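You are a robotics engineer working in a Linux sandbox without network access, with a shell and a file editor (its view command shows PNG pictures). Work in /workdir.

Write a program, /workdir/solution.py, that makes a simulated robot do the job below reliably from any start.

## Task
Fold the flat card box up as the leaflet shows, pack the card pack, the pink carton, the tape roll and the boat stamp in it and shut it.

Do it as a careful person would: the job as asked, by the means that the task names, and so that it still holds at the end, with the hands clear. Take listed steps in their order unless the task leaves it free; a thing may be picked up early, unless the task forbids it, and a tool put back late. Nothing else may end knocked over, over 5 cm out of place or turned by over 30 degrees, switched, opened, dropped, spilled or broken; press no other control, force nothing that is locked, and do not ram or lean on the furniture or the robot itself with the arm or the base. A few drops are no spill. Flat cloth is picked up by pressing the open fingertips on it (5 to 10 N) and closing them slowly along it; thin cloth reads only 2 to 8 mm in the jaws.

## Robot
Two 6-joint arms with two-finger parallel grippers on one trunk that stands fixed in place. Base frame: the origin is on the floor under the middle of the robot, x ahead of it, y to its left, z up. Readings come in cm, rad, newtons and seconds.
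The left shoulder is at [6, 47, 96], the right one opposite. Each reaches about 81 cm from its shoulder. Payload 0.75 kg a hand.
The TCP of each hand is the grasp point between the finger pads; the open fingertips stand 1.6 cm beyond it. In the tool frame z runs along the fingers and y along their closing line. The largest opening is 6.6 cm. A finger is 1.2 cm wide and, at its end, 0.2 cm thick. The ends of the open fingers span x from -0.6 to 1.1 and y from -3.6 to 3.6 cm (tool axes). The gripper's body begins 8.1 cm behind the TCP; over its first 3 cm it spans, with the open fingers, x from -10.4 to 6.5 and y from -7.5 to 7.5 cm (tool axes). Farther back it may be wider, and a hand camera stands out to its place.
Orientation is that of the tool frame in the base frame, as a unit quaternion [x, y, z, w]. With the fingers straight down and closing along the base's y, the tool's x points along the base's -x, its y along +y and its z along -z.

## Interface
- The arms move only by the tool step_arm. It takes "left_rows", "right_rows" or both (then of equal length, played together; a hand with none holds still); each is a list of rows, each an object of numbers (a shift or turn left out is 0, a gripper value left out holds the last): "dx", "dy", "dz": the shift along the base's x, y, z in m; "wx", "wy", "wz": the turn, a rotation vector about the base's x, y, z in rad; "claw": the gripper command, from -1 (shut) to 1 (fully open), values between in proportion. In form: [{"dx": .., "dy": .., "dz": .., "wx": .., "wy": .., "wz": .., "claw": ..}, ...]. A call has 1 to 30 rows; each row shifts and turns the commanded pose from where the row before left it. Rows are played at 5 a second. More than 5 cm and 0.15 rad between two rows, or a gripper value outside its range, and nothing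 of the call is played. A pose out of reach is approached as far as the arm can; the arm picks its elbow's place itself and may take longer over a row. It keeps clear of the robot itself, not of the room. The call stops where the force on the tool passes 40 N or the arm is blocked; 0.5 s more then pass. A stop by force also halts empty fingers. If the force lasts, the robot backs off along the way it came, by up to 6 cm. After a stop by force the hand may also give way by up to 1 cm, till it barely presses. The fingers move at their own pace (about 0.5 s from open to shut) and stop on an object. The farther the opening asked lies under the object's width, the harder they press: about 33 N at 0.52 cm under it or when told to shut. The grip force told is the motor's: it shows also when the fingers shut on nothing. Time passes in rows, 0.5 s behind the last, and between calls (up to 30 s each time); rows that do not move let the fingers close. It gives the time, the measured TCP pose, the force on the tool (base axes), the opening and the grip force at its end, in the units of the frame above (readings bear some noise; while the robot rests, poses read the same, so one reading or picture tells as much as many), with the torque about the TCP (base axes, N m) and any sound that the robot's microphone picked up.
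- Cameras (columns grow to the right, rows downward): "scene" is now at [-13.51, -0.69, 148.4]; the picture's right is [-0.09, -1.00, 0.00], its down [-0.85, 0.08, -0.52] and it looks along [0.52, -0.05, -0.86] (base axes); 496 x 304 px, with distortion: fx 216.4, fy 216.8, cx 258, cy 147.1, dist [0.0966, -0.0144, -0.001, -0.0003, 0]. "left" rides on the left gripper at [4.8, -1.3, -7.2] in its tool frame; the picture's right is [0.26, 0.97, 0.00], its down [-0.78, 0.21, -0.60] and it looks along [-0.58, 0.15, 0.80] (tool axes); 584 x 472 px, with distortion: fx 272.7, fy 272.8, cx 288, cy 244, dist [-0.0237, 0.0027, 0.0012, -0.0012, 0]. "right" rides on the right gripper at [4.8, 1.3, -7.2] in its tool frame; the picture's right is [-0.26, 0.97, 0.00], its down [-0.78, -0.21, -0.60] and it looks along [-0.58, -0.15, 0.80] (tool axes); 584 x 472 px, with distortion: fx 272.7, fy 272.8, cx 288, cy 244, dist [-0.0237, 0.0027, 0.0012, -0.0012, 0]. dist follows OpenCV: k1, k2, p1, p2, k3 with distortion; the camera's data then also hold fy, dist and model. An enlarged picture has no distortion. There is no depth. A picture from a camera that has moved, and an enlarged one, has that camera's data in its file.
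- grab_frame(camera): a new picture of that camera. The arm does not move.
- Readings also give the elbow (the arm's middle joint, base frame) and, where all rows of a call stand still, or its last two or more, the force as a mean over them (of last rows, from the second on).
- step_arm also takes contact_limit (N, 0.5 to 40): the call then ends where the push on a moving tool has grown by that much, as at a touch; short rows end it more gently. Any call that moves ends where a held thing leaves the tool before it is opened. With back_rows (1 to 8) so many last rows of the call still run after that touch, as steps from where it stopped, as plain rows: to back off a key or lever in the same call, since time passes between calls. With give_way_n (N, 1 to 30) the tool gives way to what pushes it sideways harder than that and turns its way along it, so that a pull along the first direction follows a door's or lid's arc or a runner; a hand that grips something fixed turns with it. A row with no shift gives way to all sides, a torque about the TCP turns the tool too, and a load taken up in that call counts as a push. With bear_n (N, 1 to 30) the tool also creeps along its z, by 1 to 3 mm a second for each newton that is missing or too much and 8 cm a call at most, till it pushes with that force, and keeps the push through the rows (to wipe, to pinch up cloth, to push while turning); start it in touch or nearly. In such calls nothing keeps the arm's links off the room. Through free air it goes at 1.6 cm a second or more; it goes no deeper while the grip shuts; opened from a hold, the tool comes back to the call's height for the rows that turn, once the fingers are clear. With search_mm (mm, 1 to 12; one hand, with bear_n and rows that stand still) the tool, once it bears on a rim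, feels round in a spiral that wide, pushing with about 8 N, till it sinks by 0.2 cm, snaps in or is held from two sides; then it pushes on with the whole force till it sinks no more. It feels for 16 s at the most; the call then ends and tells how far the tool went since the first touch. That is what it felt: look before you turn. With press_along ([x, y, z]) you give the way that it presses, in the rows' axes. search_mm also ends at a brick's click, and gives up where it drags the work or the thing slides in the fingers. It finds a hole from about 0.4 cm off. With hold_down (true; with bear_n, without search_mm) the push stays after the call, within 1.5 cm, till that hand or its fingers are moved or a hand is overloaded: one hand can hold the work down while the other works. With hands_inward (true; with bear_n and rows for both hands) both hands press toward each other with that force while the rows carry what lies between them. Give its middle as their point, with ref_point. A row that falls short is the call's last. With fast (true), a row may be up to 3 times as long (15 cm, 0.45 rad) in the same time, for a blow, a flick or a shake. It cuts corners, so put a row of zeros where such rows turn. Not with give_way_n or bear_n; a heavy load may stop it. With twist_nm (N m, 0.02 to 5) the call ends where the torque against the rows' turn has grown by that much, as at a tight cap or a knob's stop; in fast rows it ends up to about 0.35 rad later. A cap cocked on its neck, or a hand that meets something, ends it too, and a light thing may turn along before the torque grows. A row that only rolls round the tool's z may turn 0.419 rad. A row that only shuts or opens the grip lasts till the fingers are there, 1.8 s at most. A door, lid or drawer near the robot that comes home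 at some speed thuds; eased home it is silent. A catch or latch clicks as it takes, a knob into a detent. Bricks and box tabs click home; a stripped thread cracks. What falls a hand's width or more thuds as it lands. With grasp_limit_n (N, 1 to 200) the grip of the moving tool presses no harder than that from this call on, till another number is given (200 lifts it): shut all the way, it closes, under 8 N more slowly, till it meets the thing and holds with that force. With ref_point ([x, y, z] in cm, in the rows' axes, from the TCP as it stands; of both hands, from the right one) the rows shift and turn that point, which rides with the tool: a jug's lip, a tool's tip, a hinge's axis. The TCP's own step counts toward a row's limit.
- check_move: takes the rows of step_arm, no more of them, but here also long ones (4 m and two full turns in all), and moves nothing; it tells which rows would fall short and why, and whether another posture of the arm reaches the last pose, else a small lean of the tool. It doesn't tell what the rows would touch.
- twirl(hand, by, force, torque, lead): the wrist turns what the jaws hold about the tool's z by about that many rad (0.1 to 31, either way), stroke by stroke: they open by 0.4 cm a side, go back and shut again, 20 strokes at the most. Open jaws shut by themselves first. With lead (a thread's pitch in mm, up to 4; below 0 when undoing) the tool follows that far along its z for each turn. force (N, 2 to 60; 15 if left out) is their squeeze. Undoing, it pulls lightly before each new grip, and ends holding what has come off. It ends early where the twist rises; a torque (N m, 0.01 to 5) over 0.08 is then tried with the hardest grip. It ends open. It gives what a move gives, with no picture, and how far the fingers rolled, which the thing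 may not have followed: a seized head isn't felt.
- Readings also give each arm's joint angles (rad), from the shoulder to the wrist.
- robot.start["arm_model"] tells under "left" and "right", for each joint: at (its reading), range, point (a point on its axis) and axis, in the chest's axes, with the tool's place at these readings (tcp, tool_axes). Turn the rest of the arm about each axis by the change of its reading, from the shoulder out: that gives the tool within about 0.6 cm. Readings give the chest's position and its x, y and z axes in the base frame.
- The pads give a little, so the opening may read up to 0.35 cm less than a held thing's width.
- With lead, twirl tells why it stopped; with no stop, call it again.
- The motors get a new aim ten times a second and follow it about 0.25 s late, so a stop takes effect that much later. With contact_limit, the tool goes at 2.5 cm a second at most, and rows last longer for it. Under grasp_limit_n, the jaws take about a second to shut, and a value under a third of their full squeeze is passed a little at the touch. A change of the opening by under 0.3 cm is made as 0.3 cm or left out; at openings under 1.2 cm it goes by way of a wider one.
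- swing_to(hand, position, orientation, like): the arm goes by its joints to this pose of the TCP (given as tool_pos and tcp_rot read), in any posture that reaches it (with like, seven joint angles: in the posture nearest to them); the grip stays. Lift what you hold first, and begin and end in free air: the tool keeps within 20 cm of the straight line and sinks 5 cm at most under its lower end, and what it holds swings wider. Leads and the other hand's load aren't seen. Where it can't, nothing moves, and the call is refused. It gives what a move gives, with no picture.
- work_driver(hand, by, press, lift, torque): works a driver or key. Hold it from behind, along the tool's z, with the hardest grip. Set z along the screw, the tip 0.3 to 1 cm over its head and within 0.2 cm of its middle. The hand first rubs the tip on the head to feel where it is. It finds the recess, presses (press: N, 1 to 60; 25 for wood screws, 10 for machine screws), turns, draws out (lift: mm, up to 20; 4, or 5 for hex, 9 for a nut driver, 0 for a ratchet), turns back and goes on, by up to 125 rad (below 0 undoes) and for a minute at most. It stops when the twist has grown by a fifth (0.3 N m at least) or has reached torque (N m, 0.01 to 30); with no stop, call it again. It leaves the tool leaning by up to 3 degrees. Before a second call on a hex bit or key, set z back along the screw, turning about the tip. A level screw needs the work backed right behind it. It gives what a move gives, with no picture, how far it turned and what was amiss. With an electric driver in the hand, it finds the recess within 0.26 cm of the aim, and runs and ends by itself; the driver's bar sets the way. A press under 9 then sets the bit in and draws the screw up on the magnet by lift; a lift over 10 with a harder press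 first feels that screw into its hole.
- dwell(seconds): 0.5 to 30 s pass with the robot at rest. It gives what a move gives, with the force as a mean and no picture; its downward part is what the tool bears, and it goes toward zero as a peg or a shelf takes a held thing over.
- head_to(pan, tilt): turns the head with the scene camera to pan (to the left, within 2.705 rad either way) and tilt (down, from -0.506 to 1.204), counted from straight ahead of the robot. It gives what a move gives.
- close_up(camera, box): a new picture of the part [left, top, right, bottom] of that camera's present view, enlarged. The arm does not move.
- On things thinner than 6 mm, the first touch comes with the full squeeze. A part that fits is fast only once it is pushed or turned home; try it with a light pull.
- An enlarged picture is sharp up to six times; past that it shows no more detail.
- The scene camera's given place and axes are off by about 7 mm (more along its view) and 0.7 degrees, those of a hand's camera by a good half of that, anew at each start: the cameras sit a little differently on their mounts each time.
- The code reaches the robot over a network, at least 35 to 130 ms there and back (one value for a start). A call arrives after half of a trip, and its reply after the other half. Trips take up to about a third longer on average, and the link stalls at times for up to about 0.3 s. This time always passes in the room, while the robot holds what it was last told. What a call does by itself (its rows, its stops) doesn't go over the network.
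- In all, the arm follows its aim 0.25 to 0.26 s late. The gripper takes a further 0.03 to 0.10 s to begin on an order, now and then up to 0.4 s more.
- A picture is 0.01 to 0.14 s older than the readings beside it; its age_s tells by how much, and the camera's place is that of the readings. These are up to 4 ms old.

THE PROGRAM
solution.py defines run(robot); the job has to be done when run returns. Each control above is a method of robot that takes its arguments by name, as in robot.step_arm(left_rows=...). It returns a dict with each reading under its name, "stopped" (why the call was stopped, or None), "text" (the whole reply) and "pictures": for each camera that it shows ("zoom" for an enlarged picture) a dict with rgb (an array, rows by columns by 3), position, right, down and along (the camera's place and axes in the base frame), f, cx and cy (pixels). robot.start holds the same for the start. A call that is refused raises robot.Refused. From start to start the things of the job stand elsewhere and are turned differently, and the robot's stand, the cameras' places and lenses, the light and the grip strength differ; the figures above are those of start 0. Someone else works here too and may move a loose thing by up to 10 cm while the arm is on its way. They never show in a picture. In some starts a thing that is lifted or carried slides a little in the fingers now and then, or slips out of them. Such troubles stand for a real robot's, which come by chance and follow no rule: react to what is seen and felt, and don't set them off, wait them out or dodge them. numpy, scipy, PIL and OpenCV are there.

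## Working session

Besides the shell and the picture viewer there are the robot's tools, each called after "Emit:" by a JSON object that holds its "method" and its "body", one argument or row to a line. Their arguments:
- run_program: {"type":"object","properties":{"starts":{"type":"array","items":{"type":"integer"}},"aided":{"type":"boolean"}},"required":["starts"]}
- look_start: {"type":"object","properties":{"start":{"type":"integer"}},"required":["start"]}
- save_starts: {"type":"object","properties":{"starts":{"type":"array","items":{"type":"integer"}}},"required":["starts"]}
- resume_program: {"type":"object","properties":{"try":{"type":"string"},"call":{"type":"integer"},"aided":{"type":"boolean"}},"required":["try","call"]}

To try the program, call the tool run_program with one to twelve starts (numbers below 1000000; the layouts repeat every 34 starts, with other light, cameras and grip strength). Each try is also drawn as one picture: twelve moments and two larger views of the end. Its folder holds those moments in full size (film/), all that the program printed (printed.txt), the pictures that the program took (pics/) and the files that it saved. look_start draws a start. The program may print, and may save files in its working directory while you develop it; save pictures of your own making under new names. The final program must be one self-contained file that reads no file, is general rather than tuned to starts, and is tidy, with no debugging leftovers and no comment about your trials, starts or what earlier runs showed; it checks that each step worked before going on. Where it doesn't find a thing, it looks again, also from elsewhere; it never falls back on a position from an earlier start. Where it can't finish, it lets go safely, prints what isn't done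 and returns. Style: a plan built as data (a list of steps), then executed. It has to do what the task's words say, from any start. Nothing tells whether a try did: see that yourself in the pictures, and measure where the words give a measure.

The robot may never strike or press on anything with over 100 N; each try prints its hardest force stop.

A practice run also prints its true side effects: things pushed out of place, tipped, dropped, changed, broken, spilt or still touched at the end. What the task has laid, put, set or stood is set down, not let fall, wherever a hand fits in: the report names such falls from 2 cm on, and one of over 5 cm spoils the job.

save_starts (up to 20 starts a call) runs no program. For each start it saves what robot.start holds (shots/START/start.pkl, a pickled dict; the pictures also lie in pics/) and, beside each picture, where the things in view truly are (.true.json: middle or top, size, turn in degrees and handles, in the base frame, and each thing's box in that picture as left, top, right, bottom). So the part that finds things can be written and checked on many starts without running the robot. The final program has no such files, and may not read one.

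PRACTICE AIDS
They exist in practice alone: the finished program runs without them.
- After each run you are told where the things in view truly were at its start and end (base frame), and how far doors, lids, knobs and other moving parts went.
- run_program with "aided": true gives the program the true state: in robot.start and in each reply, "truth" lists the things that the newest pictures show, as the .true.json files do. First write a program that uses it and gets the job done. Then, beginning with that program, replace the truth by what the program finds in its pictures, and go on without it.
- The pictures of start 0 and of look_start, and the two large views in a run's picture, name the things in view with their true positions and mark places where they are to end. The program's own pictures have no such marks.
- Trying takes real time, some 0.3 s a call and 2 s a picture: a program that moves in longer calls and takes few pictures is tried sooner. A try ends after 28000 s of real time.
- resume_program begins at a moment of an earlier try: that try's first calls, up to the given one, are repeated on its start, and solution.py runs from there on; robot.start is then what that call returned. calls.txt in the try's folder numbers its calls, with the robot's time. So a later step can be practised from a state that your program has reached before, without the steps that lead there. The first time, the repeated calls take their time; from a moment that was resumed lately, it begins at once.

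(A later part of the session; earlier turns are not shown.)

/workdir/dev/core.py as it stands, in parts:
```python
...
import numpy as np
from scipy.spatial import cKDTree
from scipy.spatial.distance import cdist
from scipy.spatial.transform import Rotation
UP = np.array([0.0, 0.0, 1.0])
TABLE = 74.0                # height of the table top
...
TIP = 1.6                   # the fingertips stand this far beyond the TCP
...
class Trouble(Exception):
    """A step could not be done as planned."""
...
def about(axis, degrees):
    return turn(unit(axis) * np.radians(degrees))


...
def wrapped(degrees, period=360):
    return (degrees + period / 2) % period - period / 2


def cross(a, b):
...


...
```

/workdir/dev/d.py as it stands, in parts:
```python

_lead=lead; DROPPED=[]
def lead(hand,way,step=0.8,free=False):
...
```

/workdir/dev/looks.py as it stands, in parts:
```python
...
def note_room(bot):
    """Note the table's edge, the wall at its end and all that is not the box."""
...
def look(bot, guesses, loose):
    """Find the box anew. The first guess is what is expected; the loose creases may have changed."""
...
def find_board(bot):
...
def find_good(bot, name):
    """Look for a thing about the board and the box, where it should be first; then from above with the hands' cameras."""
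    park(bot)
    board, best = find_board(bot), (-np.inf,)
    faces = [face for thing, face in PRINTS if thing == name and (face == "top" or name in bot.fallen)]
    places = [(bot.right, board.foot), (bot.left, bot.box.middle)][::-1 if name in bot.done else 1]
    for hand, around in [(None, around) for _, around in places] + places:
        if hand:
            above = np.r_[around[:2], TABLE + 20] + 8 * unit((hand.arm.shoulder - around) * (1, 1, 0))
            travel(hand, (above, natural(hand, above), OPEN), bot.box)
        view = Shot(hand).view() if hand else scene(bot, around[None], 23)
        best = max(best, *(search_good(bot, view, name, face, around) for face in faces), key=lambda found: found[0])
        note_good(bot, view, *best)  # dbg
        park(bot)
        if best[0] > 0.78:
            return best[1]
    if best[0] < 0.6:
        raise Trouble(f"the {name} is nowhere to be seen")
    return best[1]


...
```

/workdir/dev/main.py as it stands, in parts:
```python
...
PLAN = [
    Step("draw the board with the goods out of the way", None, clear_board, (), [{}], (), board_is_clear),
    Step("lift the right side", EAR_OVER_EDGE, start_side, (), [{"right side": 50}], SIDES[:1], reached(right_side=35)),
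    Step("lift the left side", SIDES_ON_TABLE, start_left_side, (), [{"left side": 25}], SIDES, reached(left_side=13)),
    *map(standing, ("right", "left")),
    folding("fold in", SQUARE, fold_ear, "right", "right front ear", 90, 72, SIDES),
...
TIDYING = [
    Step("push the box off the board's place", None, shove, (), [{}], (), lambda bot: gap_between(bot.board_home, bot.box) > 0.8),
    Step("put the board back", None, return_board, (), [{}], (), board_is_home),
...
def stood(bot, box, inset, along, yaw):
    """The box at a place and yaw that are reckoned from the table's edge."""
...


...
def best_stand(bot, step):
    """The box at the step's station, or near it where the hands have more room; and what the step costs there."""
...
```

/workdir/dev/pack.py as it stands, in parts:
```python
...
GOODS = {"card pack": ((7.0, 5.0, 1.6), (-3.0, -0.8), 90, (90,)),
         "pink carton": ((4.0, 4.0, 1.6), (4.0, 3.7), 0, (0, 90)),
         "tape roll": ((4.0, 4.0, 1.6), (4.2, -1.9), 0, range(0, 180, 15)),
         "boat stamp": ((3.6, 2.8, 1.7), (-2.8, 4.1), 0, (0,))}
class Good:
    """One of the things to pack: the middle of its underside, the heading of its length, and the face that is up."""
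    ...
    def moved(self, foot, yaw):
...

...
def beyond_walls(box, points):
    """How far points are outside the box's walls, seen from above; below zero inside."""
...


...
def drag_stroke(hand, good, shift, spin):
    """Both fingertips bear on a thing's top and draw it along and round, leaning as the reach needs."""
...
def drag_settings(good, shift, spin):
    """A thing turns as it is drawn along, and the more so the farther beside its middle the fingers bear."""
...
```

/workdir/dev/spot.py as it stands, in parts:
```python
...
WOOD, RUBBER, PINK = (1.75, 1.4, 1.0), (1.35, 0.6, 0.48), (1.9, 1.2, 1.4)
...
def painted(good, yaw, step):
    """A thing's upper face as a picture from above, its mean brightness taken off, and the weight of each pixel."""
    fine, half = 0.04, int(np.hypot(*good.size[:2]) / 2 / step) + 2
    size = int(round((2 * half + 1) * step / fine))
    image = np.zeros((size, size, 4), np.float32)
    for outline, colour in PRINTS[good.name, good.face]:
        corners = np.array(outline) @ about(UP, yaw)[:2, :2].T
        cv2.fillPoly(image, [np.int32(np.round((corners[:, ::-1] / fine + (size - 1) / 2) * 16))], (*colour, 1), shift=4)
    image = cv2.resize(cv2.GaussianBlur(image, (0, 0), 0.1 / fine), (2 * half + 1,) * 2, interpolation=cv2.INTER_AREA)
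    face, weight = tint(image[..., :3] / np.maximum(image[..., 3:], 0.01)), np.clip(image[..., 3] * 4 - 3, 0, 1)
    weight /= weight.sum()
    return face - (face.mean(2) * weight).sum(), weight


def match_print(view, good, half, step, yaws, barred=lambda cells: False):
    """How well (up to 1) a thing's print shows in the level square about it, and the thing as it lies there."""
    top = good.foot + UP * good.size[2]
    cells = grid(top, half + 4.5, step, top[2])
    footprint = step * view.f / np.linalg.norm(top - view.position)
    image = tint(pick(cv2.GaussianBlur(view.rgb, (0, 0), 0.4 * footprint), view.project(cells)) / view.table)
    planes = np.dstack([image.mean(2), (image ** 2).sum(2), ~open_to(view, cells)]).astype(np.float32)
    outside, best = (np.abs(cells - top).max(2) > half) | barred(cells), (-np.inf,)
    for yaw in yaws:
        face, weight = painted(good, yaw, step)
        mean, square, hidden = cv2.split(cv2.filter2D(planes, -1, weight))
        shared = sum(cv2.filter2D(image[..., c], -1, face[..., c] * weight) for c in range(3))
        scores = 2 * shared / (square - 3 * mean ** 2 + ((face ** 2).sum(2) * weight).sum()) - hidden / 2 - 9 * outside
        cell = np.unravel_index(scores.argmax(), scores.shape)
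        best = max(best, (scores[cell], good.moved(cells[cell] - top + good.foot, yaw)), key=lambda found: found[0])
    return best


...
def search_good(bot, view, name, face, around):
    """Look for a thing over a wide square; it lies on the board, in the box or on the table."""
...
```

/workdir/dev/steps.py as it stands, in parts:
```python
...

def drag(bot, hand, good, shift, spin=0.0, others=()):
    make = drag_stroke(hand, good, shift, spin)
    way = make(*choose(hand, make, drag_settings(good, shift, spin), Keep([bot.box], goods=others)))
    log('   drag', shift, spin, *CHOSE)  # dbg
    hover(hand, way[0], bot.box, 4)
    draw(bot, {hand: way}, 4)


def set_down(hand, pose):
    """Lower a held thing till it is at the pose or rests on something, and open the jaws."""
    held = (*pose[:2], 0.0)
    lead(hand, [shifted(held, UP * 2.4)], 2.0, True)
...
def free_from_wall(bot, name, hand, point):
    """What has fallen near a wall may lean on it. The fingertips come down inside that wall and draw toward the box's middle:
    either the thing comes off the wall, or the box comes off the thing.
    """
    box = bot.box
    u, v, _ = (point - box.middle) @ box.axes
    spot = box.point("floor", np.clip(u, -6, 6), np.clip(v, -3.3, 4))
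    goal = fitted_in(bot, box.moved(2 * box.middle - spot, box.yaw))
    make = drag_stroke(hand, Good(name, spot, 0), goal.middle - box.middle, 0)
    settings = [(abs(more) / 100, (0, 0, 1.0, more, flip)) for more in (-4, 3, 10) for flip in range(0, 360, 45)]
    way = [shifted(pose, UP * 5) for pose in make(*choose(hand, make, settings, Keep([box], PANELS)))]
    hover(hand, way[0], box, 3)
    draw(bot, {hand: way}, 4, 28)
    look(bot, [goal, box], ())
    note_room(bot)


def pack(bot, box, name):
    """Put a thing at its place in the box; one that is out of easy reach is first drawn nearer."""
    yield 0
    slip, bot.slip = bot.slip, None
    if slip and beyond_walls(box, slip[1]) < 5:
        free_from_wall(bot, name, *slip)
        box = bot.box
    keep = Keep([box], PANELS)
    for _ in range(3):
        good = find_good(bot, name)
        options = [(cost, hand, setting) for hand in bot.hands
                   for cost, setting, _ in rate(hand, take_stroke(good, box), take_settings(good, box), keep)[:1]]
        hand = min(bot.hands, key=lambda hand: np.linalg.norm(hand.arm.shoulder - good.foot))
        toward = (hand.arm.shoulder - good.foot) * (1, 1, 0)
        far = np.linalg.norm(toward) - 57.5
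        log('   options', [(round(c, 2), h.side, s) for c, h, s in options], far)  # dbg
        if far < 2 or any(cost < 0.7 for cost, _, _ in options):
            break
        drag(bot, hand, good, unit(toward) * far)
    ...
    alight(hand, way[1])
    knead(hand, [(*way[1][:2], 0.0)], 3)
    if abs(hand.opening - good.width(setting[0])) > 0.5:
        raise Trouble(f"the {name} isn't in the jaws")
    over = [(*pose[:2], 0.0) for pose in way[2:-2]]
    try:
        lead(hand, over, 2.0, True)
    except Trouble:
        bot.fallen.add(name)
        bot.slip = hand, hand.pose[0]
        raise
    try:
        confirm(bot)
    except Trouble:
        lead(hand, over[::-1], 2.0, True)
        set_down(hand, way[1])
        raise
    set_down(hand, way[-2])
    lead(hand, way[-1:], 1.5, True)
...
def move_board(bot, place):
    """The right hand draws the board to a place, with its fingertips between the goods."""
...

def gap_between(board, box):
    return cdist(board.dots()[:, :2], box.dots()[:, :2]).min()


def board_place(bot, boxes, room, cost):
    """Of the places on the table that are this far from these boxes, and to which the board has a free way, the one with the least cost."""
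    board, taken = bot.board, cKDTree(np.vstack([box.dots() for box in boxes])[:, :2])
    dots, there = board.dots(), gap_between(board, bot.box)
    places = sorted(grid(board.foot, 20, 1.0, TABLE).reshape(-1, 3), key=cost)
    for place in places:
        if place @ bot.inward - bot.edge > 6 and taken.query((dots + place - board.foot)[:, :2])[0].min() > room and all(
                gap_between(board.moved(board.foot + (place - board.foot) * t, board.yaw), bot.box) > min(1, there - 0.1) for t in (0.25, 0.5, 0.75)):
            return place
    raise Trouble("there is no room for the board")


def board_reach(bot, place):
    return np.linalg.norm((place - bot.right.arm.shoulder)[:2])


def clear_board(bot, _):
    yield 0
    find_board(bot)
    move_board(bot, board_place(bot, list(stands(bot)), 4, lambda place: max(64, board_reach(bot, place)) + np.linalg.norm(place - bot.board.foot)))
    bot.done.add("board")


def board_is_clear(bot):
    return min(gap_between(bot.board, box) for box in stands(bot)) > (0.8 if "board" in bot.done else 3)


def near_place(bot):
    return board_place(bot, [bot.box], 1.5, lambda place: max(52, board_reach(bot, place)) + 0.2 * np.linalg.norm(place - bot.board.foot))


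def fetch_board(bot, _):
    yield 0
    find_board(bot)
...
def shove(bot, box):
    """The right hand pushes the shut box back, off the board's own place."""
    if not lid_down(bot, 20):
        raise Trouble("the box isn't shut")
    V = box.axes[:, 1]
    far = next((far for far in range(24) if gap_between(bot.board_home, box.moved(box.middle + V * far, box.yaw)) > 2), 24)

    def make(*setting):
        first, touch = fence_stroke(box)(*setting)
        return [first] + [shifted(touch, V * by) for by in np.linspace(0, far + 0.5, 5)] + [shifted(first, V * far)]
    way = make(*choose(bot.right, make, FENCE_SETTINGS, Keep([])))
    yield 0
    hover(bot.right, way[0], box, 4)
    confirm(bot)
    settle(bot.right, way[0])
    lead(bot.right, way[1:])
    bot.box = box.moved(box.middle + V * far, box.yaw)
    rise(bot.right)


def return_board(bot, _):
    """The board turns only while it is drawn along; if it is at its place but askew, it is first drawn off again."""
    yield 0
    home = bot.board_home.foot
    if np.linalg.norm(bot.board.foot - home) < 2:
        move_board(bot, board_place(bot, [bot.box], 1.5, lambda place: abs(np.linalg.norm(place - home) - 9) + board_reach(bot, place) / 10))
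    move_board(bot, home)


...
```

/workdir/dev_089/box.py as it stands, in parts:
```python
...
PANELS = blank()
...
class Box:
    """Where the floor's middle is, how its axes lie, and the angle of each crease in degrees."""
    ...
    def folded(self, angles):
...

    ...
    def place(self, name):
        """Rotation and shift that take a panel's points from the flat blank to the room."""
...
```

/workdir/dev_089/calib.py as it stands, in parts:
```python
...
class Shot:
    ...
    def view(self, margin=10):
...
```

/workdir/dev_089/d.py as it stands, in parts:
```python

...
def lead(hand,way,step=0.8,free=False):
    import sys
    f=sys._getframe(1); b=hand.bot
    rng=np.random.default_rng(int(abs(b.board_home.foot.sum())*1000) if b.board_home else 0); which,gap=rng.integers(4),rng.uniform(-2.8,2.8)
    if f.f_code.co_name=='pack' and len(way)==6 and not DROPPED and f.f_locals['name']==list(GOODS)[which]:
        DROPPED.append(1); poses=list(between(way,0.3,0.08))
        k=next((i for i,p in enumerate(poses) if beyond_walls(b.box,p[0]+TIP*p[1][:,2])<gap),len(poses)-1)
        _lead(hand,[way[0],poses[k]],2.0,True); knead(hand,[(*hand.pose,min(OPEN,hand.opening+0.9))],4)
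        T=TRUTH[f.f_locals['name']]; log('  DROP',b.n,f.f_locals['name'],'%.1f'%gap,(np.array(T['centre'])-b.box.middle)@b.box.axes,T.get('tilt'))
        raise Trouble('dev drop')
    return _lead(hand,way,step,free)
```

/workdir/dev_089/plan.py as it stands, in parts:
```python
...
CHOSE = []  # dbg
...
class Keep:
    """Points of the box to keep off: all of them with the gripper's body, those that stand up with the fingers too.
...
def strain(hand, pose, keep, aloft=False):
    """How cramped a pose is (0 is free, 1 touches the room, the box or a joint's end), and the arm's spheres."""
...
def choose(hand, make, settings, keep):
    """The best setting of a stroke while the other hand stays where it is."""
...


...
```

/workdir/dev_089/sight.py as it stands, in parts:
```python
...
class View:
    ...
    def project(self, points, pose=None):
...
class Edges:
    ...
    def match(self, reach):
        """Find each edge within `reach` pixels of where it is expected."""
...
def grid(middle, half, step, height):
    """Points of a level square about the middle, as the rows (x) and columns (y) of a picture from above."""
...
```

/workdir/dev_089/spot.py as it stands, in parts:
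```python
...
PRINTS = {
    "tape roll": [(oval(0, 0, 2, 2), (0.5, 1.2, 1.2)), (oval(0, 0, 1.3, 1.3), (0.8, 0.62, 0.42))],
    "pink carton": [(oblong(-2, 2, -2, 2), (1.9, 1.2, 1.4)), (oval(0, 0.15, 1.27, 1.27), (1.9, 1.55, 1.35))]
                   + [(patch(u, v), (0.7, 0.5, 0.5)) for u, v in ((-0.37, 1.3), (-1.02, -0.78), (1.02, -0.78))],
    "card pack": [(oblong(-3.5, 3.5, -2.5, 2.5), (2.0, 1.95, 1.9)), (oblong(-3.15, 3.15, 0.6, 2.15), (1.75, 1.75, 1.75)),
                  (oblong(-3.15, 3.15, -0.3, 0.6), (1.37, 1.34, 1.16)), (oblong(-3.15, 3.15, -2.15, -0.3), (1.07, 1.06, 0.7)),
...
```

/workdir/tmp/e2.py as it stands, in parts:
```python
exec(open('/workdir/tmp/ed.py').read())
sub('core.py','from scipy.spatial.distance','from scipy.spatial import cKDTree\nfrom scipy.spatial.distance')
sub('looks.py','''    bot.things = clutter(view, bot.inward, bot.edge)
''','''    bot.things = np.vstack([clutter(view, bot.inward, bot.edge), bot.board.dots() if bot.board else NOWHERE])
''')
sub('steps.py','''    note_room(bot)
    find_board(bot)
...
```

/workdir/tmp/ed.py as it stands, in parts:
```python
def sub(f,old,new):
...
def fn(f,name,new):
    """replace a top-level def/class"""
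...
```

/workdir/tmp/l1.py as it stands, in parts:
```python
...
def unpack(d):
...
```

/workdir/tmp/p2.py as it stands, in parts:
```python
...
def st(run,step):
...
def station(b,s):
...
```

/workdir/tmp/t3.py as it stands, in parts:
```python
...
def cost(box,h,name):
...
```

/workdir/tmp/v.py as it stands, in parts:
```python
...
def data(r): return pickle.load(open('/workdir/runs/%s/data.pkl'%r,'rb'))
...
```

View /workdir/tmp/a.png

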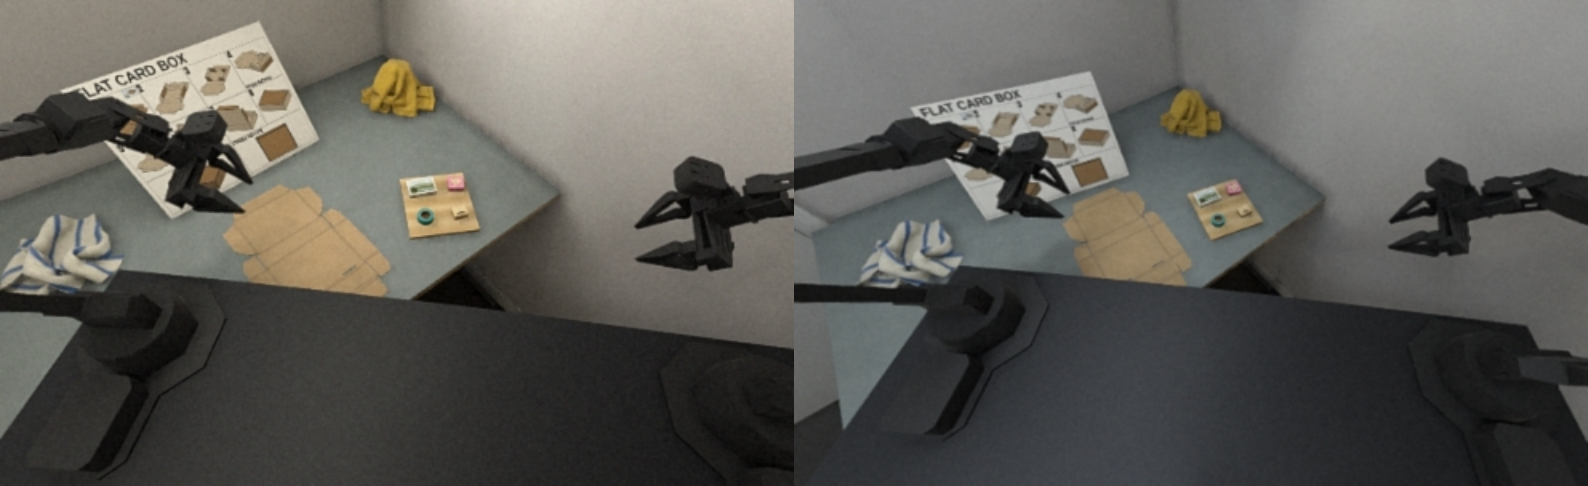

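```bash
cd /workdir && cat > tmp/e3.py <<'P'
exec(open('/workdir/tmp/ed.py').read())
sub('core.py','from scipy.spatial import cKDTree\n','')
fn('steps.py','gap_between','''
def gap_to_board(board, dots, place=None):
    """How far points keep from the board, or from the board at another place, seen from above; below zero some are over it."""
    local = (dots - (board.foot if place is None else place)) @ about(UP, board.yaw)
    beyond = np.abs(local[:, :2]) - np.array(board.size[:2]) / 2
    return (np.linalg.norm(np.maximum(beyond, 0), axis=1) + np.minimum(beyond.max(1), 0)).min()
''')
fn('steps.py','board_reach','')
fn('steps.py','board_place','''
def board_reach(bot, place):
    return np.linalg.norm((place - bot.right.arm.shoulder)[:2])


def board_place(bot, dots, room, cost):
    """Of the places to which the board can be drawn, the cheapest; to have less than this room from the points costs much."""
    board, standing, along = bot.board, bot.box.dots(), cross(bot.inward, UP)
    to_wall = max(0, bot.wall - 1.5 - (board.dots() @ along).max())
    least = min(1, gap_to_board(board, standing) - 0.1)
    places = [place for place in grid(board.foot, 20, 1.0, TABLE).reshape(-1, 3)
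              if place @ bot.inward - bot.edge > 6 and (place - board.foot) @ along <= to_wall and board_reach(bot, place) < 65
              and all(gap_to_board(board, standing, board.foot + (place - board.foot) * t) > least for t in (0.25, 0.5, 0.75, 1))]
    if not places:
        raise Trouble("there is no room for the board")
    return min(places, key=lambda place: cost(place) + 8 * max(0, room - gap_to_board(board, dots, place)))


def clear_place(bot):
    return board_place(bot, swept(bot), 4, lambda place: np.linalg.norm(place - bot.board.foot))
''')
fn('steps.py','clear_board','''
def clear_board(bot, _):
    yield 0
    find_board(bot)
    move_board(bot, clear_place(bot))
    bot.done.add("board")
''')
fn('steps.py','board_is_clear','''
def board_is_clear(bot):
    dots = swept(bot)
    gap = gap_to_board(bot.board, dots)
    return gap > 3 or gap > gap_to_board(bot.board, dots, clear_place(bot)) - (2.5 if "board" in bot.done else 1)
''')
sub('steps.py','board_place(bot, [bot.box], 1.5, lambda place: max(52','board_place(bot, bot.box.dots(), 1.5, lambda place: max(52')
sub('steps.py','board_place(bot, [bot.box], 1.5, lambda place: abs','board_place(bot, bot.box.dots(), 1.5, lambda place: abs')
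sub('steps.py','gap_between(bot.board_home, box.moved(box.middle + V * far, box.yaw))','gap_to_board(bot.board_home, box.dots() + V * far)')
sub('main.py','gap_between(bot.board_home, bot.box)','gap_to_board(bot.board_home, bot.box.dots())')
fn('main.py','stands','''
def swept(bot):
    """Points that the box will cover at its stations, and as it is turned from one to the next."""
    box, dots = bot.box, []
    for step in PLAN:
        if step.station:
            goal = stood(bot, box, *step.station[:3])
            spin = wrapped(goal.yaw - box.yaw)
            dots += [box.moved(box.middle + (goal.middle - box.middle) * t, box.yaw + spin * t).dots()
                     for t in np.linspace(0, 1, int(abs(spin) / 10) + 2)[1:]]
            box = goal
        box = box.folded(step.shapes[0])
    return np.unique(np.round(np.vstack(dots) * (2, 2, 0)), axis=0) / 2
''')
fn('steps.py','drag','''
def drag(bot, hand, good, shift, spin=0.0, others=()):
    """Draw a thing over the table; the fingers keep off the other things, which ride on it."""
    make, among = drag_stroke(hand, good, shift, spin), Keep([], goods=others)
    settings = [(extra + cramped ** 2, setting) for extra, setting in drag_settings(good, shift, spin)
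                for cramped in [strain(hand, make(*setting)[0], among)[0]] if cramped < 1]
    way = make(*choose(hand, make, settings, Keep([bot.box])))
    log('   drag', shift, spin, *CHOSE)  # dbg
    hover(hand, way[0], bot.box, 4)
    draw(bot, {hand: way}, 4)
''')
P
python3 tmp/e3.py; cat > tmp/q.py <<'P'
exec(open('/workdir/tmp/p2.py').read())
import glob
LAST=[]
def log(*a): LAST[:]=a
def hover(*a): pass
def draw(*a): pass
def one(r):
    try: b=st(r,0)
    except Exception as e: return r+' x'
    t0=time.process_time(); clear=board_is_clear(b); place=clear_place(b)
    D=data(r); T=[d for d in D if 'truth' in d][3]['truth']
    others=[Good(n,np.r_[T[n]['centre'][:2],74.9],T[n]['yaw']) for n in GOODS]
    sh=place-b.board.foot
    try: drag(b,b.right,b.board,sh,0,others); s=LAST[3:]
    except Trouble as e: s=str(e)
    edge=cross(b.inward,UP)
    return '%s %d %s -> %s shift %.1f gap %.1f reach %.0f inset %.0f along %.0f %.2f %s %.1fs'%(r,clear,b.board.foot[:2],place[:2],np.linalg.norm(sh),gap_to_board(b.board,swept(b),place),board_reach(b,place),place@b.inward-b.edge,place@edge,s[0][0],s[1][0],time.process_time()-t0)
from multiprocessing import Pool
R=[os.path.basename(f) for f in sorted(sum([glob.glob('/workdir/runs/%s_*'%a) for a in sys.argv[1:]],[]))]
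with Pool(2) as p: print('\n'.join(p.map(one,R)))
P
time python3 tmp/q.py 084 085 089
```

```text
084_start10 0 [48.75  2.  ] -> [ 52.75 -16.  ] shift 18.4 gap 1.2 reach 56 inset 6 along 49 0.16 (-3.5, 1.5, 6, 3, 0) 1.3s
084_start29 0 [56.75 -9.25] -> [ 60.75 -14.25] shift 6.4 gap 4.1 reach 64 inset 19 along 53 0.16 (0, -1.5, 6, 3, 0) 1.4s
084_start30 0 [48.5  2. ] -> [57.5 -9. ] shift 14.2 gap -1.7 reach 64 inset 14 along 47 0.17 (-3.5, 0, 6, 3, 0) 1.2s
084_start31 0 [55.25 -9.5 ] -> [ 59.25 -13.5 ] shift 5.7 gap 4.5 reach 63 inset 18 along 52 0.05 (0, 0, 6, 3, 0) 1.4s
084_start32 0 [56.5 -9.5] -> [ 59.5 -12.5] shift 4.2 gap 4.2 reach 64 inset 18 along 51 0.08 (1.5, 0, 6, 3, 0) 1.5s
084_start33 0 [ 56.75 -10.75] -> [ 59.75 -12.75] shift 3.6 gap 4.0 reach 64 inset 19 along 51 0.12 (3.5, 0, 6, 3, 0) 1.5s
084_start35 0 [59.  -9.5] -> [ 60.  -12.5] shift 3.2 gap 4.4 reach 64 inset 18 along 52 0.14 (0, 0, 6, 3, 0) 1.3s
084_start38 0 [57.5 -8.5] -> [ 61.5 -15.5] shift 8.1 gap 4.3 reach 64 inset 18 along 55 0.14 (-3.5, 0, 6, 3, 0) 1.3s
084_start41 0 [56.25 -9.75] -> [ 60.25 -11.75] shift 4.5 gap 4.0 reach 65 inset 20 along 51 0.09 (1.5, 0, 6, 3, 0) 1.5s
084_start44 0 [48.75  1.75] -> [ 53.75 -16.25] shift 18.7 gap 1.5 reach 57 inset 7 along 49 0.22 (-1.5, 0, 2, 3, 0) 1.3s
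084_start53 0 [55.25 -8.  ] -> [ 60.25 -14.  ] shift 7.8 gap 4.1 reach 64 inset 18 along 53 0.13 (-3.5, 0, 6, 3, 0) 1.4s
084_start57 0 [57.   -7.25] -> [ 60.   -13.25] shift 6.7 gap 4.0 reach 64 inset 18 along 52 0.10 (0, 0, 6, 3, 0) 1.4s
085_start68 0 [56.25 -9.25] -> [ 60.25 -13.25] shift 5.7 gap 4.5 reach 64 inset 19 along 52 0.12 (3.5, 0, 6, 3, 0) 1.4s
085_start70 0 [58.   -8.25] -> [ 61.   -14.25] shift 6.7 gap 4.0 reach 64 inset 18 along 53 0.14 (-3.5, 0, 6, 3, 0) 1.4s
085_start71 0 [56.75 -9.  ] -> [ 59.75 -13.  ] shift 5.0 gap 4.0 reach 64 inset 18 along 52 0.05 (0, 0, 6, 3, 0) 1.4s
085_start73 0 [58.   -9.75] -> [ 60.   -12.75] shift 3.6 gap 4.3 reach 64 inset 19 along 51 0.18 (0, 0, 2, 3, 0) 1.3s
085_start74 0 [57.75 -9.  ] -> [ 59.75 -13.  ] shift 4.5 gap 4.0 reach 63 inset 18 along 52 0.06 (0, 0, 6, 3, 0) 1.4s
085_start76 0 [55.75 -7.75] -> [ 61.75 -13.75] shift 8.5 gap 4.6 reach 65 inset 20 along 53 0.17 (-3.5, 0, 6, 3, 0) 1.4s
085_start77 0 [55.5  -8.25] -> [ 59.5  -12.25] shift 5.7 gap 4.0 reach 64 inset 19 along 51 0.09 (1.5, 0, 6, 3, 0) 1.4s
085_start78 0 [48.5  2. ] -> [ 52.5 -16. ] shift 18.4 gap 0.6 reach 56 inset 7 along 48 0.23 (-1.5, 0, 2, 3, 0) 1.3s
085_start80 0 [56.25 -9.5 ] -> [ 59.25 -13.5 ] shift 5.0 gap 4.2 reach 63 inset 18 along 51 0.05 (0, 0, 6, 3, 0) 1.4s
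085_start81 0 [56.5 -9.5] -> [ 60.5 -14.5] shift 6.4 gap 4.4 reach 63 inset 18 along 53 0.12 (3.5, 0, 6, 3, 0) 1.5s
085_start83 0 [ 57.25 -11.25] -> [ 60.25 -14.25] shift 4.2 gap 4.0 reach 63 inset 18 along 53 0.13 (1.5, 1.5, 6, 3, 0) 1.4s
085_start98 0 [48.5   1.75] -> [ 54.5  -12.25] shift 15.2 gap -1.7 reach 60 inset 10 along 47 0.13 (-3.5, 0, 6, 3, 0) 1.2s
089_start159 0 [57.25 -7.  ] -> [ 61.25 -14.  ] shift 8.1 gap 4.4 reach 64 inset 18 along 53 0.09 (0, 0, 6, 3, 0) 1.4s
089_start160 0 [ 57.75 -10.5 ] -> [ 59.75 -13.5 ] shift 3.6 gap 4.0 reach 64 inset 18 along 52 0.05 (0, 0, 6, 3, 0) 1.5s
089_start161 0 [56.  -7.5] -> [ 61.  -12.5] shift 7.1 gap 4.2 reach 65 inset 20 along 52 0.12 (3.5, 0, 6, 3, 0) 1.5s
089_start162 0 [56.75 -7.5 ] -> [ 60.75 -13.5 ] shift 7.2 gap 4.3 reach 64 inset 19 along 53 0.08 (0, 0, 6, 3, 0) 1.4s
089_start163 0 [ 57.25 -10.25] -> [ 60.25 -13.25] shift 4.2 gap 4.1 reach 64 inset 18 along 52 0.07 (0, 0, 6, 3, 0) 1.5s
089_start164 0 [56.5 -8. ] -> [ 59.5 -15. ] shift 7.6 gap 4.1 reach 62 inset 17 along 53 0.08 (0, 0, 6, 3, 0) 1.4s
089_start165 0 [57.25 -9.  ] -> [ 61.25 -14.  ] shift 6.4 gap 4.1 reach 64 inset 19 along 53 0.15 (-3.5, 0, 6, 3, 0) 1.3s
089_start166 0 [48.75  1.75] -> [57.75 -9.25] shift 14.2 gap -1.7 reach 64 inset 15 along 47 0.18 (-3.5, 0, 6, 3, 0) 1.3s
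089_start167 0 [55.5 -9.5] -> [ 59.5 -13.5] shift 5.7 gap 4.4 reach 63 inset 18 along 52 0.05 (0, 0, 6, 3, 0) 1.4s
089_start168 0 [56.75 -9.25] -> [ 59.75 -11.25] shift 3.6 gap 3.9 reach 65 inset 19 along 51 0.11 (0, 0, 6, 3, 0) 1.4s
089_start169 0 [ 57.25 -10.5 ] -> [ 60.25 -13.5 ] shift 4.2 gap 4.6 reach 64 inset 19 along 52 0.08 (1.5, 0, 6, 3, 0) 1.5s
089_start170 0 [56.75 -9.  ] -> [ 59.75 -14.  ] shift 5.8 gap 4.0 reach 63 inset 18 along 52 0.07 (0, 0, 6, 3, 0) 1.4s
real	0m30.856s
user	0m51.819s
sys	0m3.225s
```

```bash
cd /workdir && cat tmp/t4.py; cat > tmp/e4.py <<'P'
exec(open('/workdir/tmp/ed.py').read())
fn('steps.py','drag','''
def drag(bot, hand, good, shift, spin=0.0, others=()):
    """Draw a thing over the table; the fingers keep off the other things, which ride on it, and off what juts over the table's edge."""
    make, among, settings = drag_stroke(hand, good, shift, spin), Keep([], goods=others), []
    for extra, setting in drag_settings(good, shift, spin):
        way = make(*setting)
        cramped = strain(hand, way[0], among)[0]
        tips = np.array([p + R @ (0, side * width / 2, TIP) for p, R, width in (way[0], way[-1]) for side in (1, -1)])
        if cramped < 1 and (tips @ bot.inward).min() > bot.edge + 1:
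            settings.append((extra + cramped ** 2, setting))
    way = make(*choose(hand, make, settings, Keep([bot.box])))
    log('   drag', shift, spin, *CHOSE)  # dbg
    hover(hand, way[0], bot.box, 4)
    draw(bot, {hand: way}, 4)
''')
P
python3 tmp/e4.py; cat > tmp/t5.py <<'P'
exec(open('/workdir/tmp/p2.py').read())
import glob
LAST=[]
def log(*a): LAST[:]=a
def hover(*a): pass
def draw(*a): pass
def one(r):
    b=st(r,0); D=data(r); T=[d for d in D if 'truth' in d][3]['truth']; out=r[4:]
    others=[Good(n,np.r_[T[n]['centre'][:2],74.9],T[n]['yaw']) for n in GOODS]
    def mv(place,others):
        sh=place-b.board.foot
        try: drag(b,b.right,b.board,sh,0,others); s=' [%s %.2f %s]'%(place[:2].round(),LAST[3][0],LAST[4][0][:3])
        except Trouble as e: s=' FAIL '+str(e)
        on=cdist(b.things[:,:2],b.board.dots()[:,:2]).min(1)<3
        b.board=b.board.moved(place,b.board.yaw); b.things=np.vstack([b.things[~on],b.board.dots()])
        for g in others: g.foot=g.foot+sh
        return s
    out+=mv(clear_place(b),others)
    for k,s in enumerate(PLAN[:27]):
        if k==20: out+=mv(near_place(b),others)
        if s.station and not 20<k<26:
            nominal=stood(b,b.box,*s.station[:3]); b.box,c=best_stand(b,s); d=np.linalg.norm(nominal.middle-b.box.middle)
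            out+=' %d:%.1f'%(k,c)+('(%.0f)'%d if d>1.5 else '')
        b.box=b.box.folded(s.shapes[0])
    return out
from multiprocessing import Pool
with Pool(2) as p:
    for l in p.imap(one,sys.argv[1:]): print(l,flush=True)
P
time python3 tmp/t5.py 084_start10 084_start44 085_start78 085_start98 089_start166 089_start165 084_start38 084_start53
```

```text
exec(open('/workdir/tmp/p2.py').read())
b=st(sys.argv[1],0); b.wall=61.5 if b.edge>17 else 76.5; b.box=b.box.folded({'back wall':3})
def shift_board(p):
    m=cdist(b.things[:,:2],b.board.dots()[:,:2]).min(1)<2; b.things=b.things.copy(); b.things[m]+=p-b.board.foot; b.board=Good('board',p,b.board.yaw)
for step in PLAN+TIDYING:
    if step.action is clear_board and not step.check(b):
        p=board_place(b, list(stands(b)), lambda place: max(64, board_reach(b, place)) + np.linalg.norm(place - b.board.foot)); 
        print('clear',p,choose(b.right,drag_stroke(b.right,b.board,p-b.board.foot,0),drag_settings(b.board,p-b.board.foot,0),Keep([b.box])),CHOSE[0]); shift_board(p); print(step.check(b))
    if step.action is fetch_board: print(step.check(b)); p=near_place(b); shift_board(p); print('near',p,board_reach(b,p),step.check(b))
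    if step.action is pack: b.done.add(step.arguments[0])
    if step.action is return_board:
        p=b.board_home.foot; print('back',choose(b.right,drag_stroke(b.right,b.board,p-b.board.foot,0),drag_settings(b.board,p-b.board.foot,0),Keep([b.box])),CHOSE[0])
    if step.station:
        t=time.time(); box,c=best_stand(b,step); n=stood(b,b.box,*step.station[:3]); b.box=box; effort(b,step,box)
        print('%-38s %.1fs'%(step.what,time.time()-t),box.middle[:2],round(box.yaw),'(nominal)' if np.allclose(n.middle,box.middle) and abs(n.yaw-box.yaw)<1 else 'MOVED','%.1f'%leeway(b,box),'%.2f'%c,*CHOSE)
    b.box=b.box.folded(step.shapes[0])
start10 [[ 53. -16.] 0.16 (-3.5, 1.5, 6)] 1:0.1 2:0.4 3:0.3 4:0.4 5:0.4 6:0.3 7:0.5 8:0.3 9:0.3(4) 10:0.2 11:0.2(4) 12:0.1 13:0.4 14:0.4(3) 15:0.5 16:0.5 17:0.4 18:0.4 19:0.5 [[ 53. -16.] 0.04 (0, 0, 6)] 20:0.0 26:0.3
start44 [[ 54. -16.] 0.22 (-1.5, 0, 2)] 1:0.1 2:0.4 3:0.3 4:0.4 5:0.4 6:0.3 7:0.5 8:0.2 9:0.3(4) 10:0.2 11:0.5(2) 12:0.1 13:0.4 14:0.4(2) 15:0.5 16:0.5 17:0.4 18:0.4 19:0.5 [[ 52. -15.] 0.05 (0, 0, 6)] 20:0.0 26:0.3
start78 [[ 52. -16.] 0.23 (-1.5, 0, 2)] 1:0.1 2:0.4 3:0.3 4:0.4 5:0.4 6:0.3 7:0.5 8:0.2 9:0.3(4) 10:0.2 11:0.5(2) 12:0.1 13:0.4 14:0.4(2) 15:0.5 16:0.5 17:0.4 18:0.4 19:0.5 [[ 52. -16.] 0.06 (0, -1.5, 6)] 20:0.0 26:0.3
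start98 [[ 54. -12.] 0.13 (-3.5, 0, 6)] 1:0.0 2:0.4 3:0.3 4:0.4 5:0.4 6:0.3 7:0.5 8:0.2 9:0.5(3) 10:0.1(2) 11:0.4 12:0.1(2) 13:0.5(2) 14:0.4(2) 15:0.5 16:0.5 17:0.4 18:0.4 19:0.5 [[ 50. -13.] 0.12 (0, -1.5, 6)] 20:0.0 26:0.3
start166 [[58. -9.] 0.18 (-3.5, 0, 6)] 1:0.0 2:0.4 3:0.3 4:0.4 5:0.4 6:0.3 7:0.4 8:0.3 9:0.4(3) 10:0.1 11:0.5(2) 12:0.1 13:0.4 14:0.4 15:0.5 16:0.5 17:0.3 18:0.3 19:0.5 [[ 50. -13.] 0.20 (-3.5, 1.5, 6)] 20:0.0 26:0.3
start165 [[ 61. -14.] 0.15 (-3.5, 0, 6)] 1:0.0 2:0.2 3:0.2 4:0.4 5:0.1 6:0.3 7:0.6(2) 8:0.2 9:0.2 10:0.1 11:0.3 12:0.1 13:0.3 14:0.4 15:0.4 16:0.5 17:0.3 18:0.3 19:0.6 [[ 50. -20.] 0.18 (0, 0, 6)] 20:0.0 26:0.3
start38 [[ 62. -16.] 0.14 (-3.5, 0, 6)] 1:0.0 2:0.3 3:0.2 4:0.4 5:0.1 6:0.3 7:0.5(4) 8:0.2 9:0.2 10:0.1 11:0.3 12:0.1 13:0.3 14:0.4 15:0.5 16:0.5 17:0.3 18:0.4 19:0.6 [[ 50. -20.] 0.15 (0, -1.5, 6)] 20:0.0 26:0.3
start53 [[ 60. -14.] 0.13 (-3.5, 0, 6)] 1:0.0 2:0.3 3:0.2 4:0.4 5:0.1 6:0.3 7:0.6(2) 8:0.2 9:0.2 10:0.1 11:0.3 12:0.1 13:0.3 14:0.4 15:0.4 16:0.5 17:0.3 18:0.3 19:0.6 [[ 50. -20.] 0.15 (0, -1.5, 6)] 20:0.0 26:0.3
real	1m16.031s
user	2m22.695s
sys	0m0.974s
```

```bash
cd /workdir && cat > tmp/q.py <<'P'
exec(open('/workdir/tmp/p2.py').read())
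import re
def one(s):
    f='089_start%d'%s; m=re.search(r'DROP (\d+) (\w+ \w+)',open('/workdir/runs/'+f+'/log.txt').read()); n,name=int(m.group(1)),m.group(2); D=data(f); b=st(f,21)
    k=[i for i,d in enumerate(D) if d['tag']=='look' and d['n']>n][0]; b.box=Box(*D[k]['box']); T=D[k]['truth'][name]; out='%d %s tilt %s'%(s,name,T['tilt'])
    G=[]
    for d in D[k+1:]:
        if d['tag']=='look': break
        if d['tag']=='good' and d['name']==name: G.append(d)
    for d,around in zip(G[:4],(b.board.foot,b.box.middle)*2):
        v=unpack(d['views'][0]); out+='\n    '
        for thing,face in PRINTS:
            if thing==name:
                sc,g=search_good(b,v,name,face,around); out+=' %s %.2f err %.1f |'%(face,sc,np.linalg.norm(g.foot+UP*g.size[2]/2-T['centre']))
    return out
from multiprocessing import Pool
with Pool(2) as p:
    for l in p.imap(one,range(159,171)): print(l,flush=True)
P
time python3 tmp/q.py
```

```text
159 card pack tilt 39
     top 0.71 err 9.7 |
     top 0.73 err 22.4 |
     top 0.75 err 12.0 |
     top 0.72 err 23.5 |
160 boat stamp tilt 40
     top 0.65 err 9.6 | bottom 0.13 err 9.2 | side 0.89 err 6.3 |
     top 0.70 err 9.8 | bottom 0.14 err 9.2 | side 0.86 err 13.7 |
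     top 0.63 err 23.3 | bottom -0.02 err 12.9 | side 0.77 err 3.0 |
     top 0.70 err 7.0 | bottom 0.07 err 9.3 | side 0.90 err 7.9 |
161 tape roll tilt 180
     top 0.82 err 0.7 |
     top 0.91 err 0.5 |
     top 0.52 err 3.9 |
162 boat stamp tilt 90
     top 0.64 err 8.4 | bottom 0.13 err 13.2 | side 0.95 err 0.4 |
     top 0.71 err 22.6 | bottom 0.15 err 13.2 | side 0.90 err 7.0 |
     top 0.64 err 23.2 | bottom 0.04 err 3.0 | side 0.86 err 21.8 |
     top 0.67 err 8.1 | bottom 0.11 err 1.7 | side 0.89 err 6.6 |
163 boat stamp tilt 0
     top 0.68 err 116.7 | bottom 0.02 err 119.9 | side 0.91 err 114.0 |
     top 0.69 err 116.2 | bottom 0.16 err 109.3 | side 0.91 err 114.0 |
     top 0.64 err 117.3 | bottom 0.05 err 109.2 | side 0.86 err 107.8 |
     top 0.70 err 110.5 | bottom 0.10 err 105.4 | side 0.90 err 116.2 |
164 tape roll tilt 180
     top 0.84 err 0.3 |
     top 0.91 err 0.3 |
     top 0.54 err 2.9 |
165 pink carton tilt 180
     top 0.76 err 0.3 | bottom 0.92 err 0.3 |
     top 0.76 err 0.3 | bottom 0.92 err 0.3 |
     top 0.55 err 14.9 | bottom 0.58 err 24.0 |
     top 0.78 err 0.2 | bottom 0.97 err 0.2 |
166 tape roll tilt 0
     top 0.85 err 0.4 |
     top 0.87 err 0.4 |
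     top 0.50 err 3.6 |
167 pink carton tilt 35
     top 0.53 err 20.8 | bottom 0.56 err 3.8 |
     top 0.56 err 4.1 | bottom 0.59 err 4.3 |
     top 0.54 err 35.6 | bottom 0.55 err 25.8 |
     top 0.58 err 23.7 | bottom 0.62 err 23.6 |
168 pink carton tilt 42
     top 0.81 err 1.2 | bottom 0.71 err 1.4 |
     top 0.84 err 1.2 | bottom 0.65 err 1.2 |
     top 0.73 err 1.2 | bottom 0.60 err 1.3 |
169 pink carton tilt 180
     top 0.77 err 0.1 | bottom 0.98 err 0.1 |
     top 0.76 err 0.1 | bottom 0.98 err 0.1 |
     top 0.54 err 29.9 | bottom 0.57 err 25.1 |
     top 0.78 err 0.2 | bottom 0.97 err 0.2 |
170 boat stamp tilt 180
     top 0.66 err 13.0 | bottom 0.91 err 0.5 | side 0.90 err 10.0 |
     top 0.68 err 21.0 | bottom 0.91 err 0.5 | side 0.90 err 9.9 |
     top 0.62 err 2.9 | bottom 0.93 err 0.4 | side 0.85 err 1.7 |
     top 0.71 err 5.9 | bottom 0.47 err 0.5 | side 0.90 err 12.4 |
real	0m31.493s
user	0m58.320s
sys	0m1.083s
```

```bash
cd /workdir && cat > tmp/e5.py <<'P'
exec(open('/workdir/tmp/ed.py').read())
fn('spot.py','tint','''
def tint(colours, face):
    """Colours on a scale on which more light only adds a constant, and wood is neutral; on a face without a picture, hue counts most."""
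    scaled = np.log((colours + 0.2) / np.add(WOOD, 0.2))
    return np.float32(scaled - (0 if face == "top" else 0.8) * scaled.mean(2, keepdims=True))
''')
sub('spot.py','np.maximum(image[..., 3:], 0.01)), np.clip','np.maximum(image[..., 3:], 0.01), good.face), np.clip')
sub('spot.py','view.project(cells)) / view.table)','view.project(cells)) / view.table, good.face)')
P
python3 tmp/e5.py; sed -i 's/range(159,171)/(160,162,163,165,167,169,170)/' tmp/q.py; python3 tmp/q.py
```

```text
160 boat stamp tilt 40
     top 0.65 err 9.6 | bottom 0.29 err 8.3 | side 0.73 err 5.5 |
     top 0.70 err 9.8 | bottom 0.31 err 8.3 | side 0.71 err 9.5 |
     top 0.63 err 23.3 | bottom -0.08 err 3.2 | side 0.47 err 4.5 |
     top 0.70 err 7.0 | bottom 0.16 err 9.2 | side 0.70 err 9.9 |
162 boat stamp tilt 90
     top 0.64 err 8.4 | bottom 0.29 err 12.8 | side 0.91 err 0.3 |
     top 0.71 err 22.6 | bottom 0.30 err 13.2 | side 0.88 err 0.4 |
     top 0.64 err 23.2 | bottom 0.09 err 2.8 | side 0.87 err 0.5 |
     top 0.67 err 8.1 | bottom 0.36 err 1.2 | side 0.86 err 2.1 |
163 boat stamp tilt 0
     top 0.68 err 116.7 | bottom 0.02 err 119.9 | side 0.54 err 111.7 |
     top 0.69 err 116.2 | bottom 0.34 err 109.7 | side 0.72 err 109.4 |
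     top 0.64 err 117.3 | bottom 0.22 err 110.2 | side 0.46 err 107.4 |
     top 0.70 err 110.5 | bottom 0.19 err 110.2 | side 0.69 err 109.6 |
165 pink carton tilt 180
     top 0.76 err 0.3 | bottom 0.93 err 0.4 |
     top 0.76 err 0.3 | bottom 0.93 err 0.4 |
     top 0.55 err 14.9 | bottom 0.64 err 34.6 |
     top 0.78 err 0.2 | bottom 0.98 err 0.3 |
167 pink carton tilt 35
     top 0.53 err 20.8 | bottom 0.69 err 1.3 |
     top 0.56 err 4.1 | bottom 0.69 err 1.4 |
     top 0.54 err 35.6 | bottom 0.61 err 35.1 |
     top 0.58 err 23.7 | bottom 0.68 err 1.2 |
169 pink carton tilt 180
     top 0.77 err 0.1 | bottom 1.00 err 0.1 |
     top 0.76 err 0.1 | bottom 1.00 err 0.1 |
     top 0.54 err 29.9 | bottom 0.64 err 2.3 |
     top 0.78 err 0.2 | bottom 0.98 err 0.2 |
170 boat stamp tilt 180
     top 0.66 err 13.0 | bottom 0.99 err 0.5 | side 0.70 err 9.1 |
     top 0.68 err 21.0 | bottom 0.99 err 0.5 | side 0.70 err 12.2 |
     top 0.62 err 2.9 | bottom 0.98 err 0.4 | side 0.65 err 3.4 |
     top 0.71 err 5.9 | bottom 0.64 err 0.5 | side 0.83 err 1.9 |
```

```bash
cd /workdir && python3 - <<'P'
import glob,re,os,collections
import numpy as np
S=collections.defaultdict(list)
for d in sorted(glob.glob('runs/08[4-9]*')):
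    f=d+'/log.txt'
    if not os.path.exists(f): continue
    L=open(f).read().split('DROP')[0].split('\n')
    for a,b in zip(L,L[1:]):
        m=re.match(r'   good \d+ (\w+ \w+) (\S+) \[(.*?)\]',a)
        if m and (b.startswith('   options') or b.startswith('STEP')): S[m.group(1),b.startswith('STEP')].append((float(m.group(2)),d[5:]))
for k,v in sorted(S.items()): v.sort(); print(k,len(v),v[:4],'median',v[len(v)//2][0])
P
```

```text
('boat stamp', False) 27 [(0.95, '084_start41'), (0.95, '085_start70'), (0.95, '085_start71'), (0.95, '085_start78')] median 0.96
('boat stamp', True) 23 [(0.89, '085_start78'), (0.9, '084_start30'), (0.91, '085_start68'), (0.91, '085_start74')] median 0.93
('card pack', False) 43 [(0.97, '084_start29'), (0.97, '084_start30'), (0.97, '084_start30'), (0.97, '084_start32')] median 0.97
('card pack', True) 34 [(0.97, '084_start30'), (0.97, '084_start32'), (0.97, '084_start33'), (0.97, '084_start35')] median 0.97
('pink carton', False) 34 [(0.89, '089_start165'), (0.91, '085_start71'), (0.92, '084_start32'), (0.92, '084_start44')] median 0.93
('pink carton', True) 30 [(0.76, '085_start78'), (0.76, '089_start166'), (0.78, '084_start29'), (0.79, '084_start41')] median 0.83
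('tape roll', False) 30 [(0.81, '084_start53'), (0.82, '084_start29'), (0.82, '084_start31'), (0.83, '085_start78')] median 0.85
('tape roll', True) 27 [(0.8, '084_start53'), (0.81, '084_start44'), (0.82, '084_start31'), (0.82, '085_start78')] median 0.85
```

```bash
cd /workdir && cat > tmp/e6.py <<'P'
exec(open('/workdir/tmp/ed.py').read())
sub('steps.py','''    slip, bot.slip = bot.slip, None
    if slip and beyond_walls(box, slip[1]) < 5:
        free_from_wall(bot, name, *slip)
        box = bot.box
    keep = Keep([box], PANELS)
    for _ in range(3):
        good = find_good(bot, name)
''','''    if bot.slip and beyond_walls(box, bot.slip[1]) < 5:
        box = free_from_wall(bot, name, *bot.slip)
    keep = Keep([box], PANELS)
    for _ in range(3):
        good, bot.slip = find_good(bot, name), None
''')
sub('steps.py','''    look(bot, [goal, box], ())
    note_room(bot)
''','''    look(bot, [goal, box], ())
    note_room(bot)
    return bot.box
''')
sub('steps.py','''        bot.fallen.add(name)
''','''        bot.fallen.add(name)
        bot.done.discard(name)
''')
sub('looks.py','    if best[0] < 0.6:\n        raise Trouble(f"the {name} is nowhere','    if best[0] < (0.76 if name in bot.fallen - bot.done else 0.6):\n        raise Trouble(f"the {name} is nowhere')
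sub('d.py',"which,gap=rng.integers(4),rng.uniform(-2.8,2.8)","which,gap=[0,0,0,1,2,3,3][rng.integers(7)],rng.uniform(-3,3)")
open('/workdir/dev/d.py','a').write('''
_bt=board_turned
def board_turned(b):
    k=int(abs(b.board_home.foot.sum())*4)%3-1
    return wrapped(_bt(b)+(24*k if 'lid' in b.done else 0),180)
''')
P
python3 tmp/e6.py; ./bf.sh; ./bx.sh d
```

```text
unused ['_', '__init__', 'run']
undefined []
2513 lines, longest 165
```

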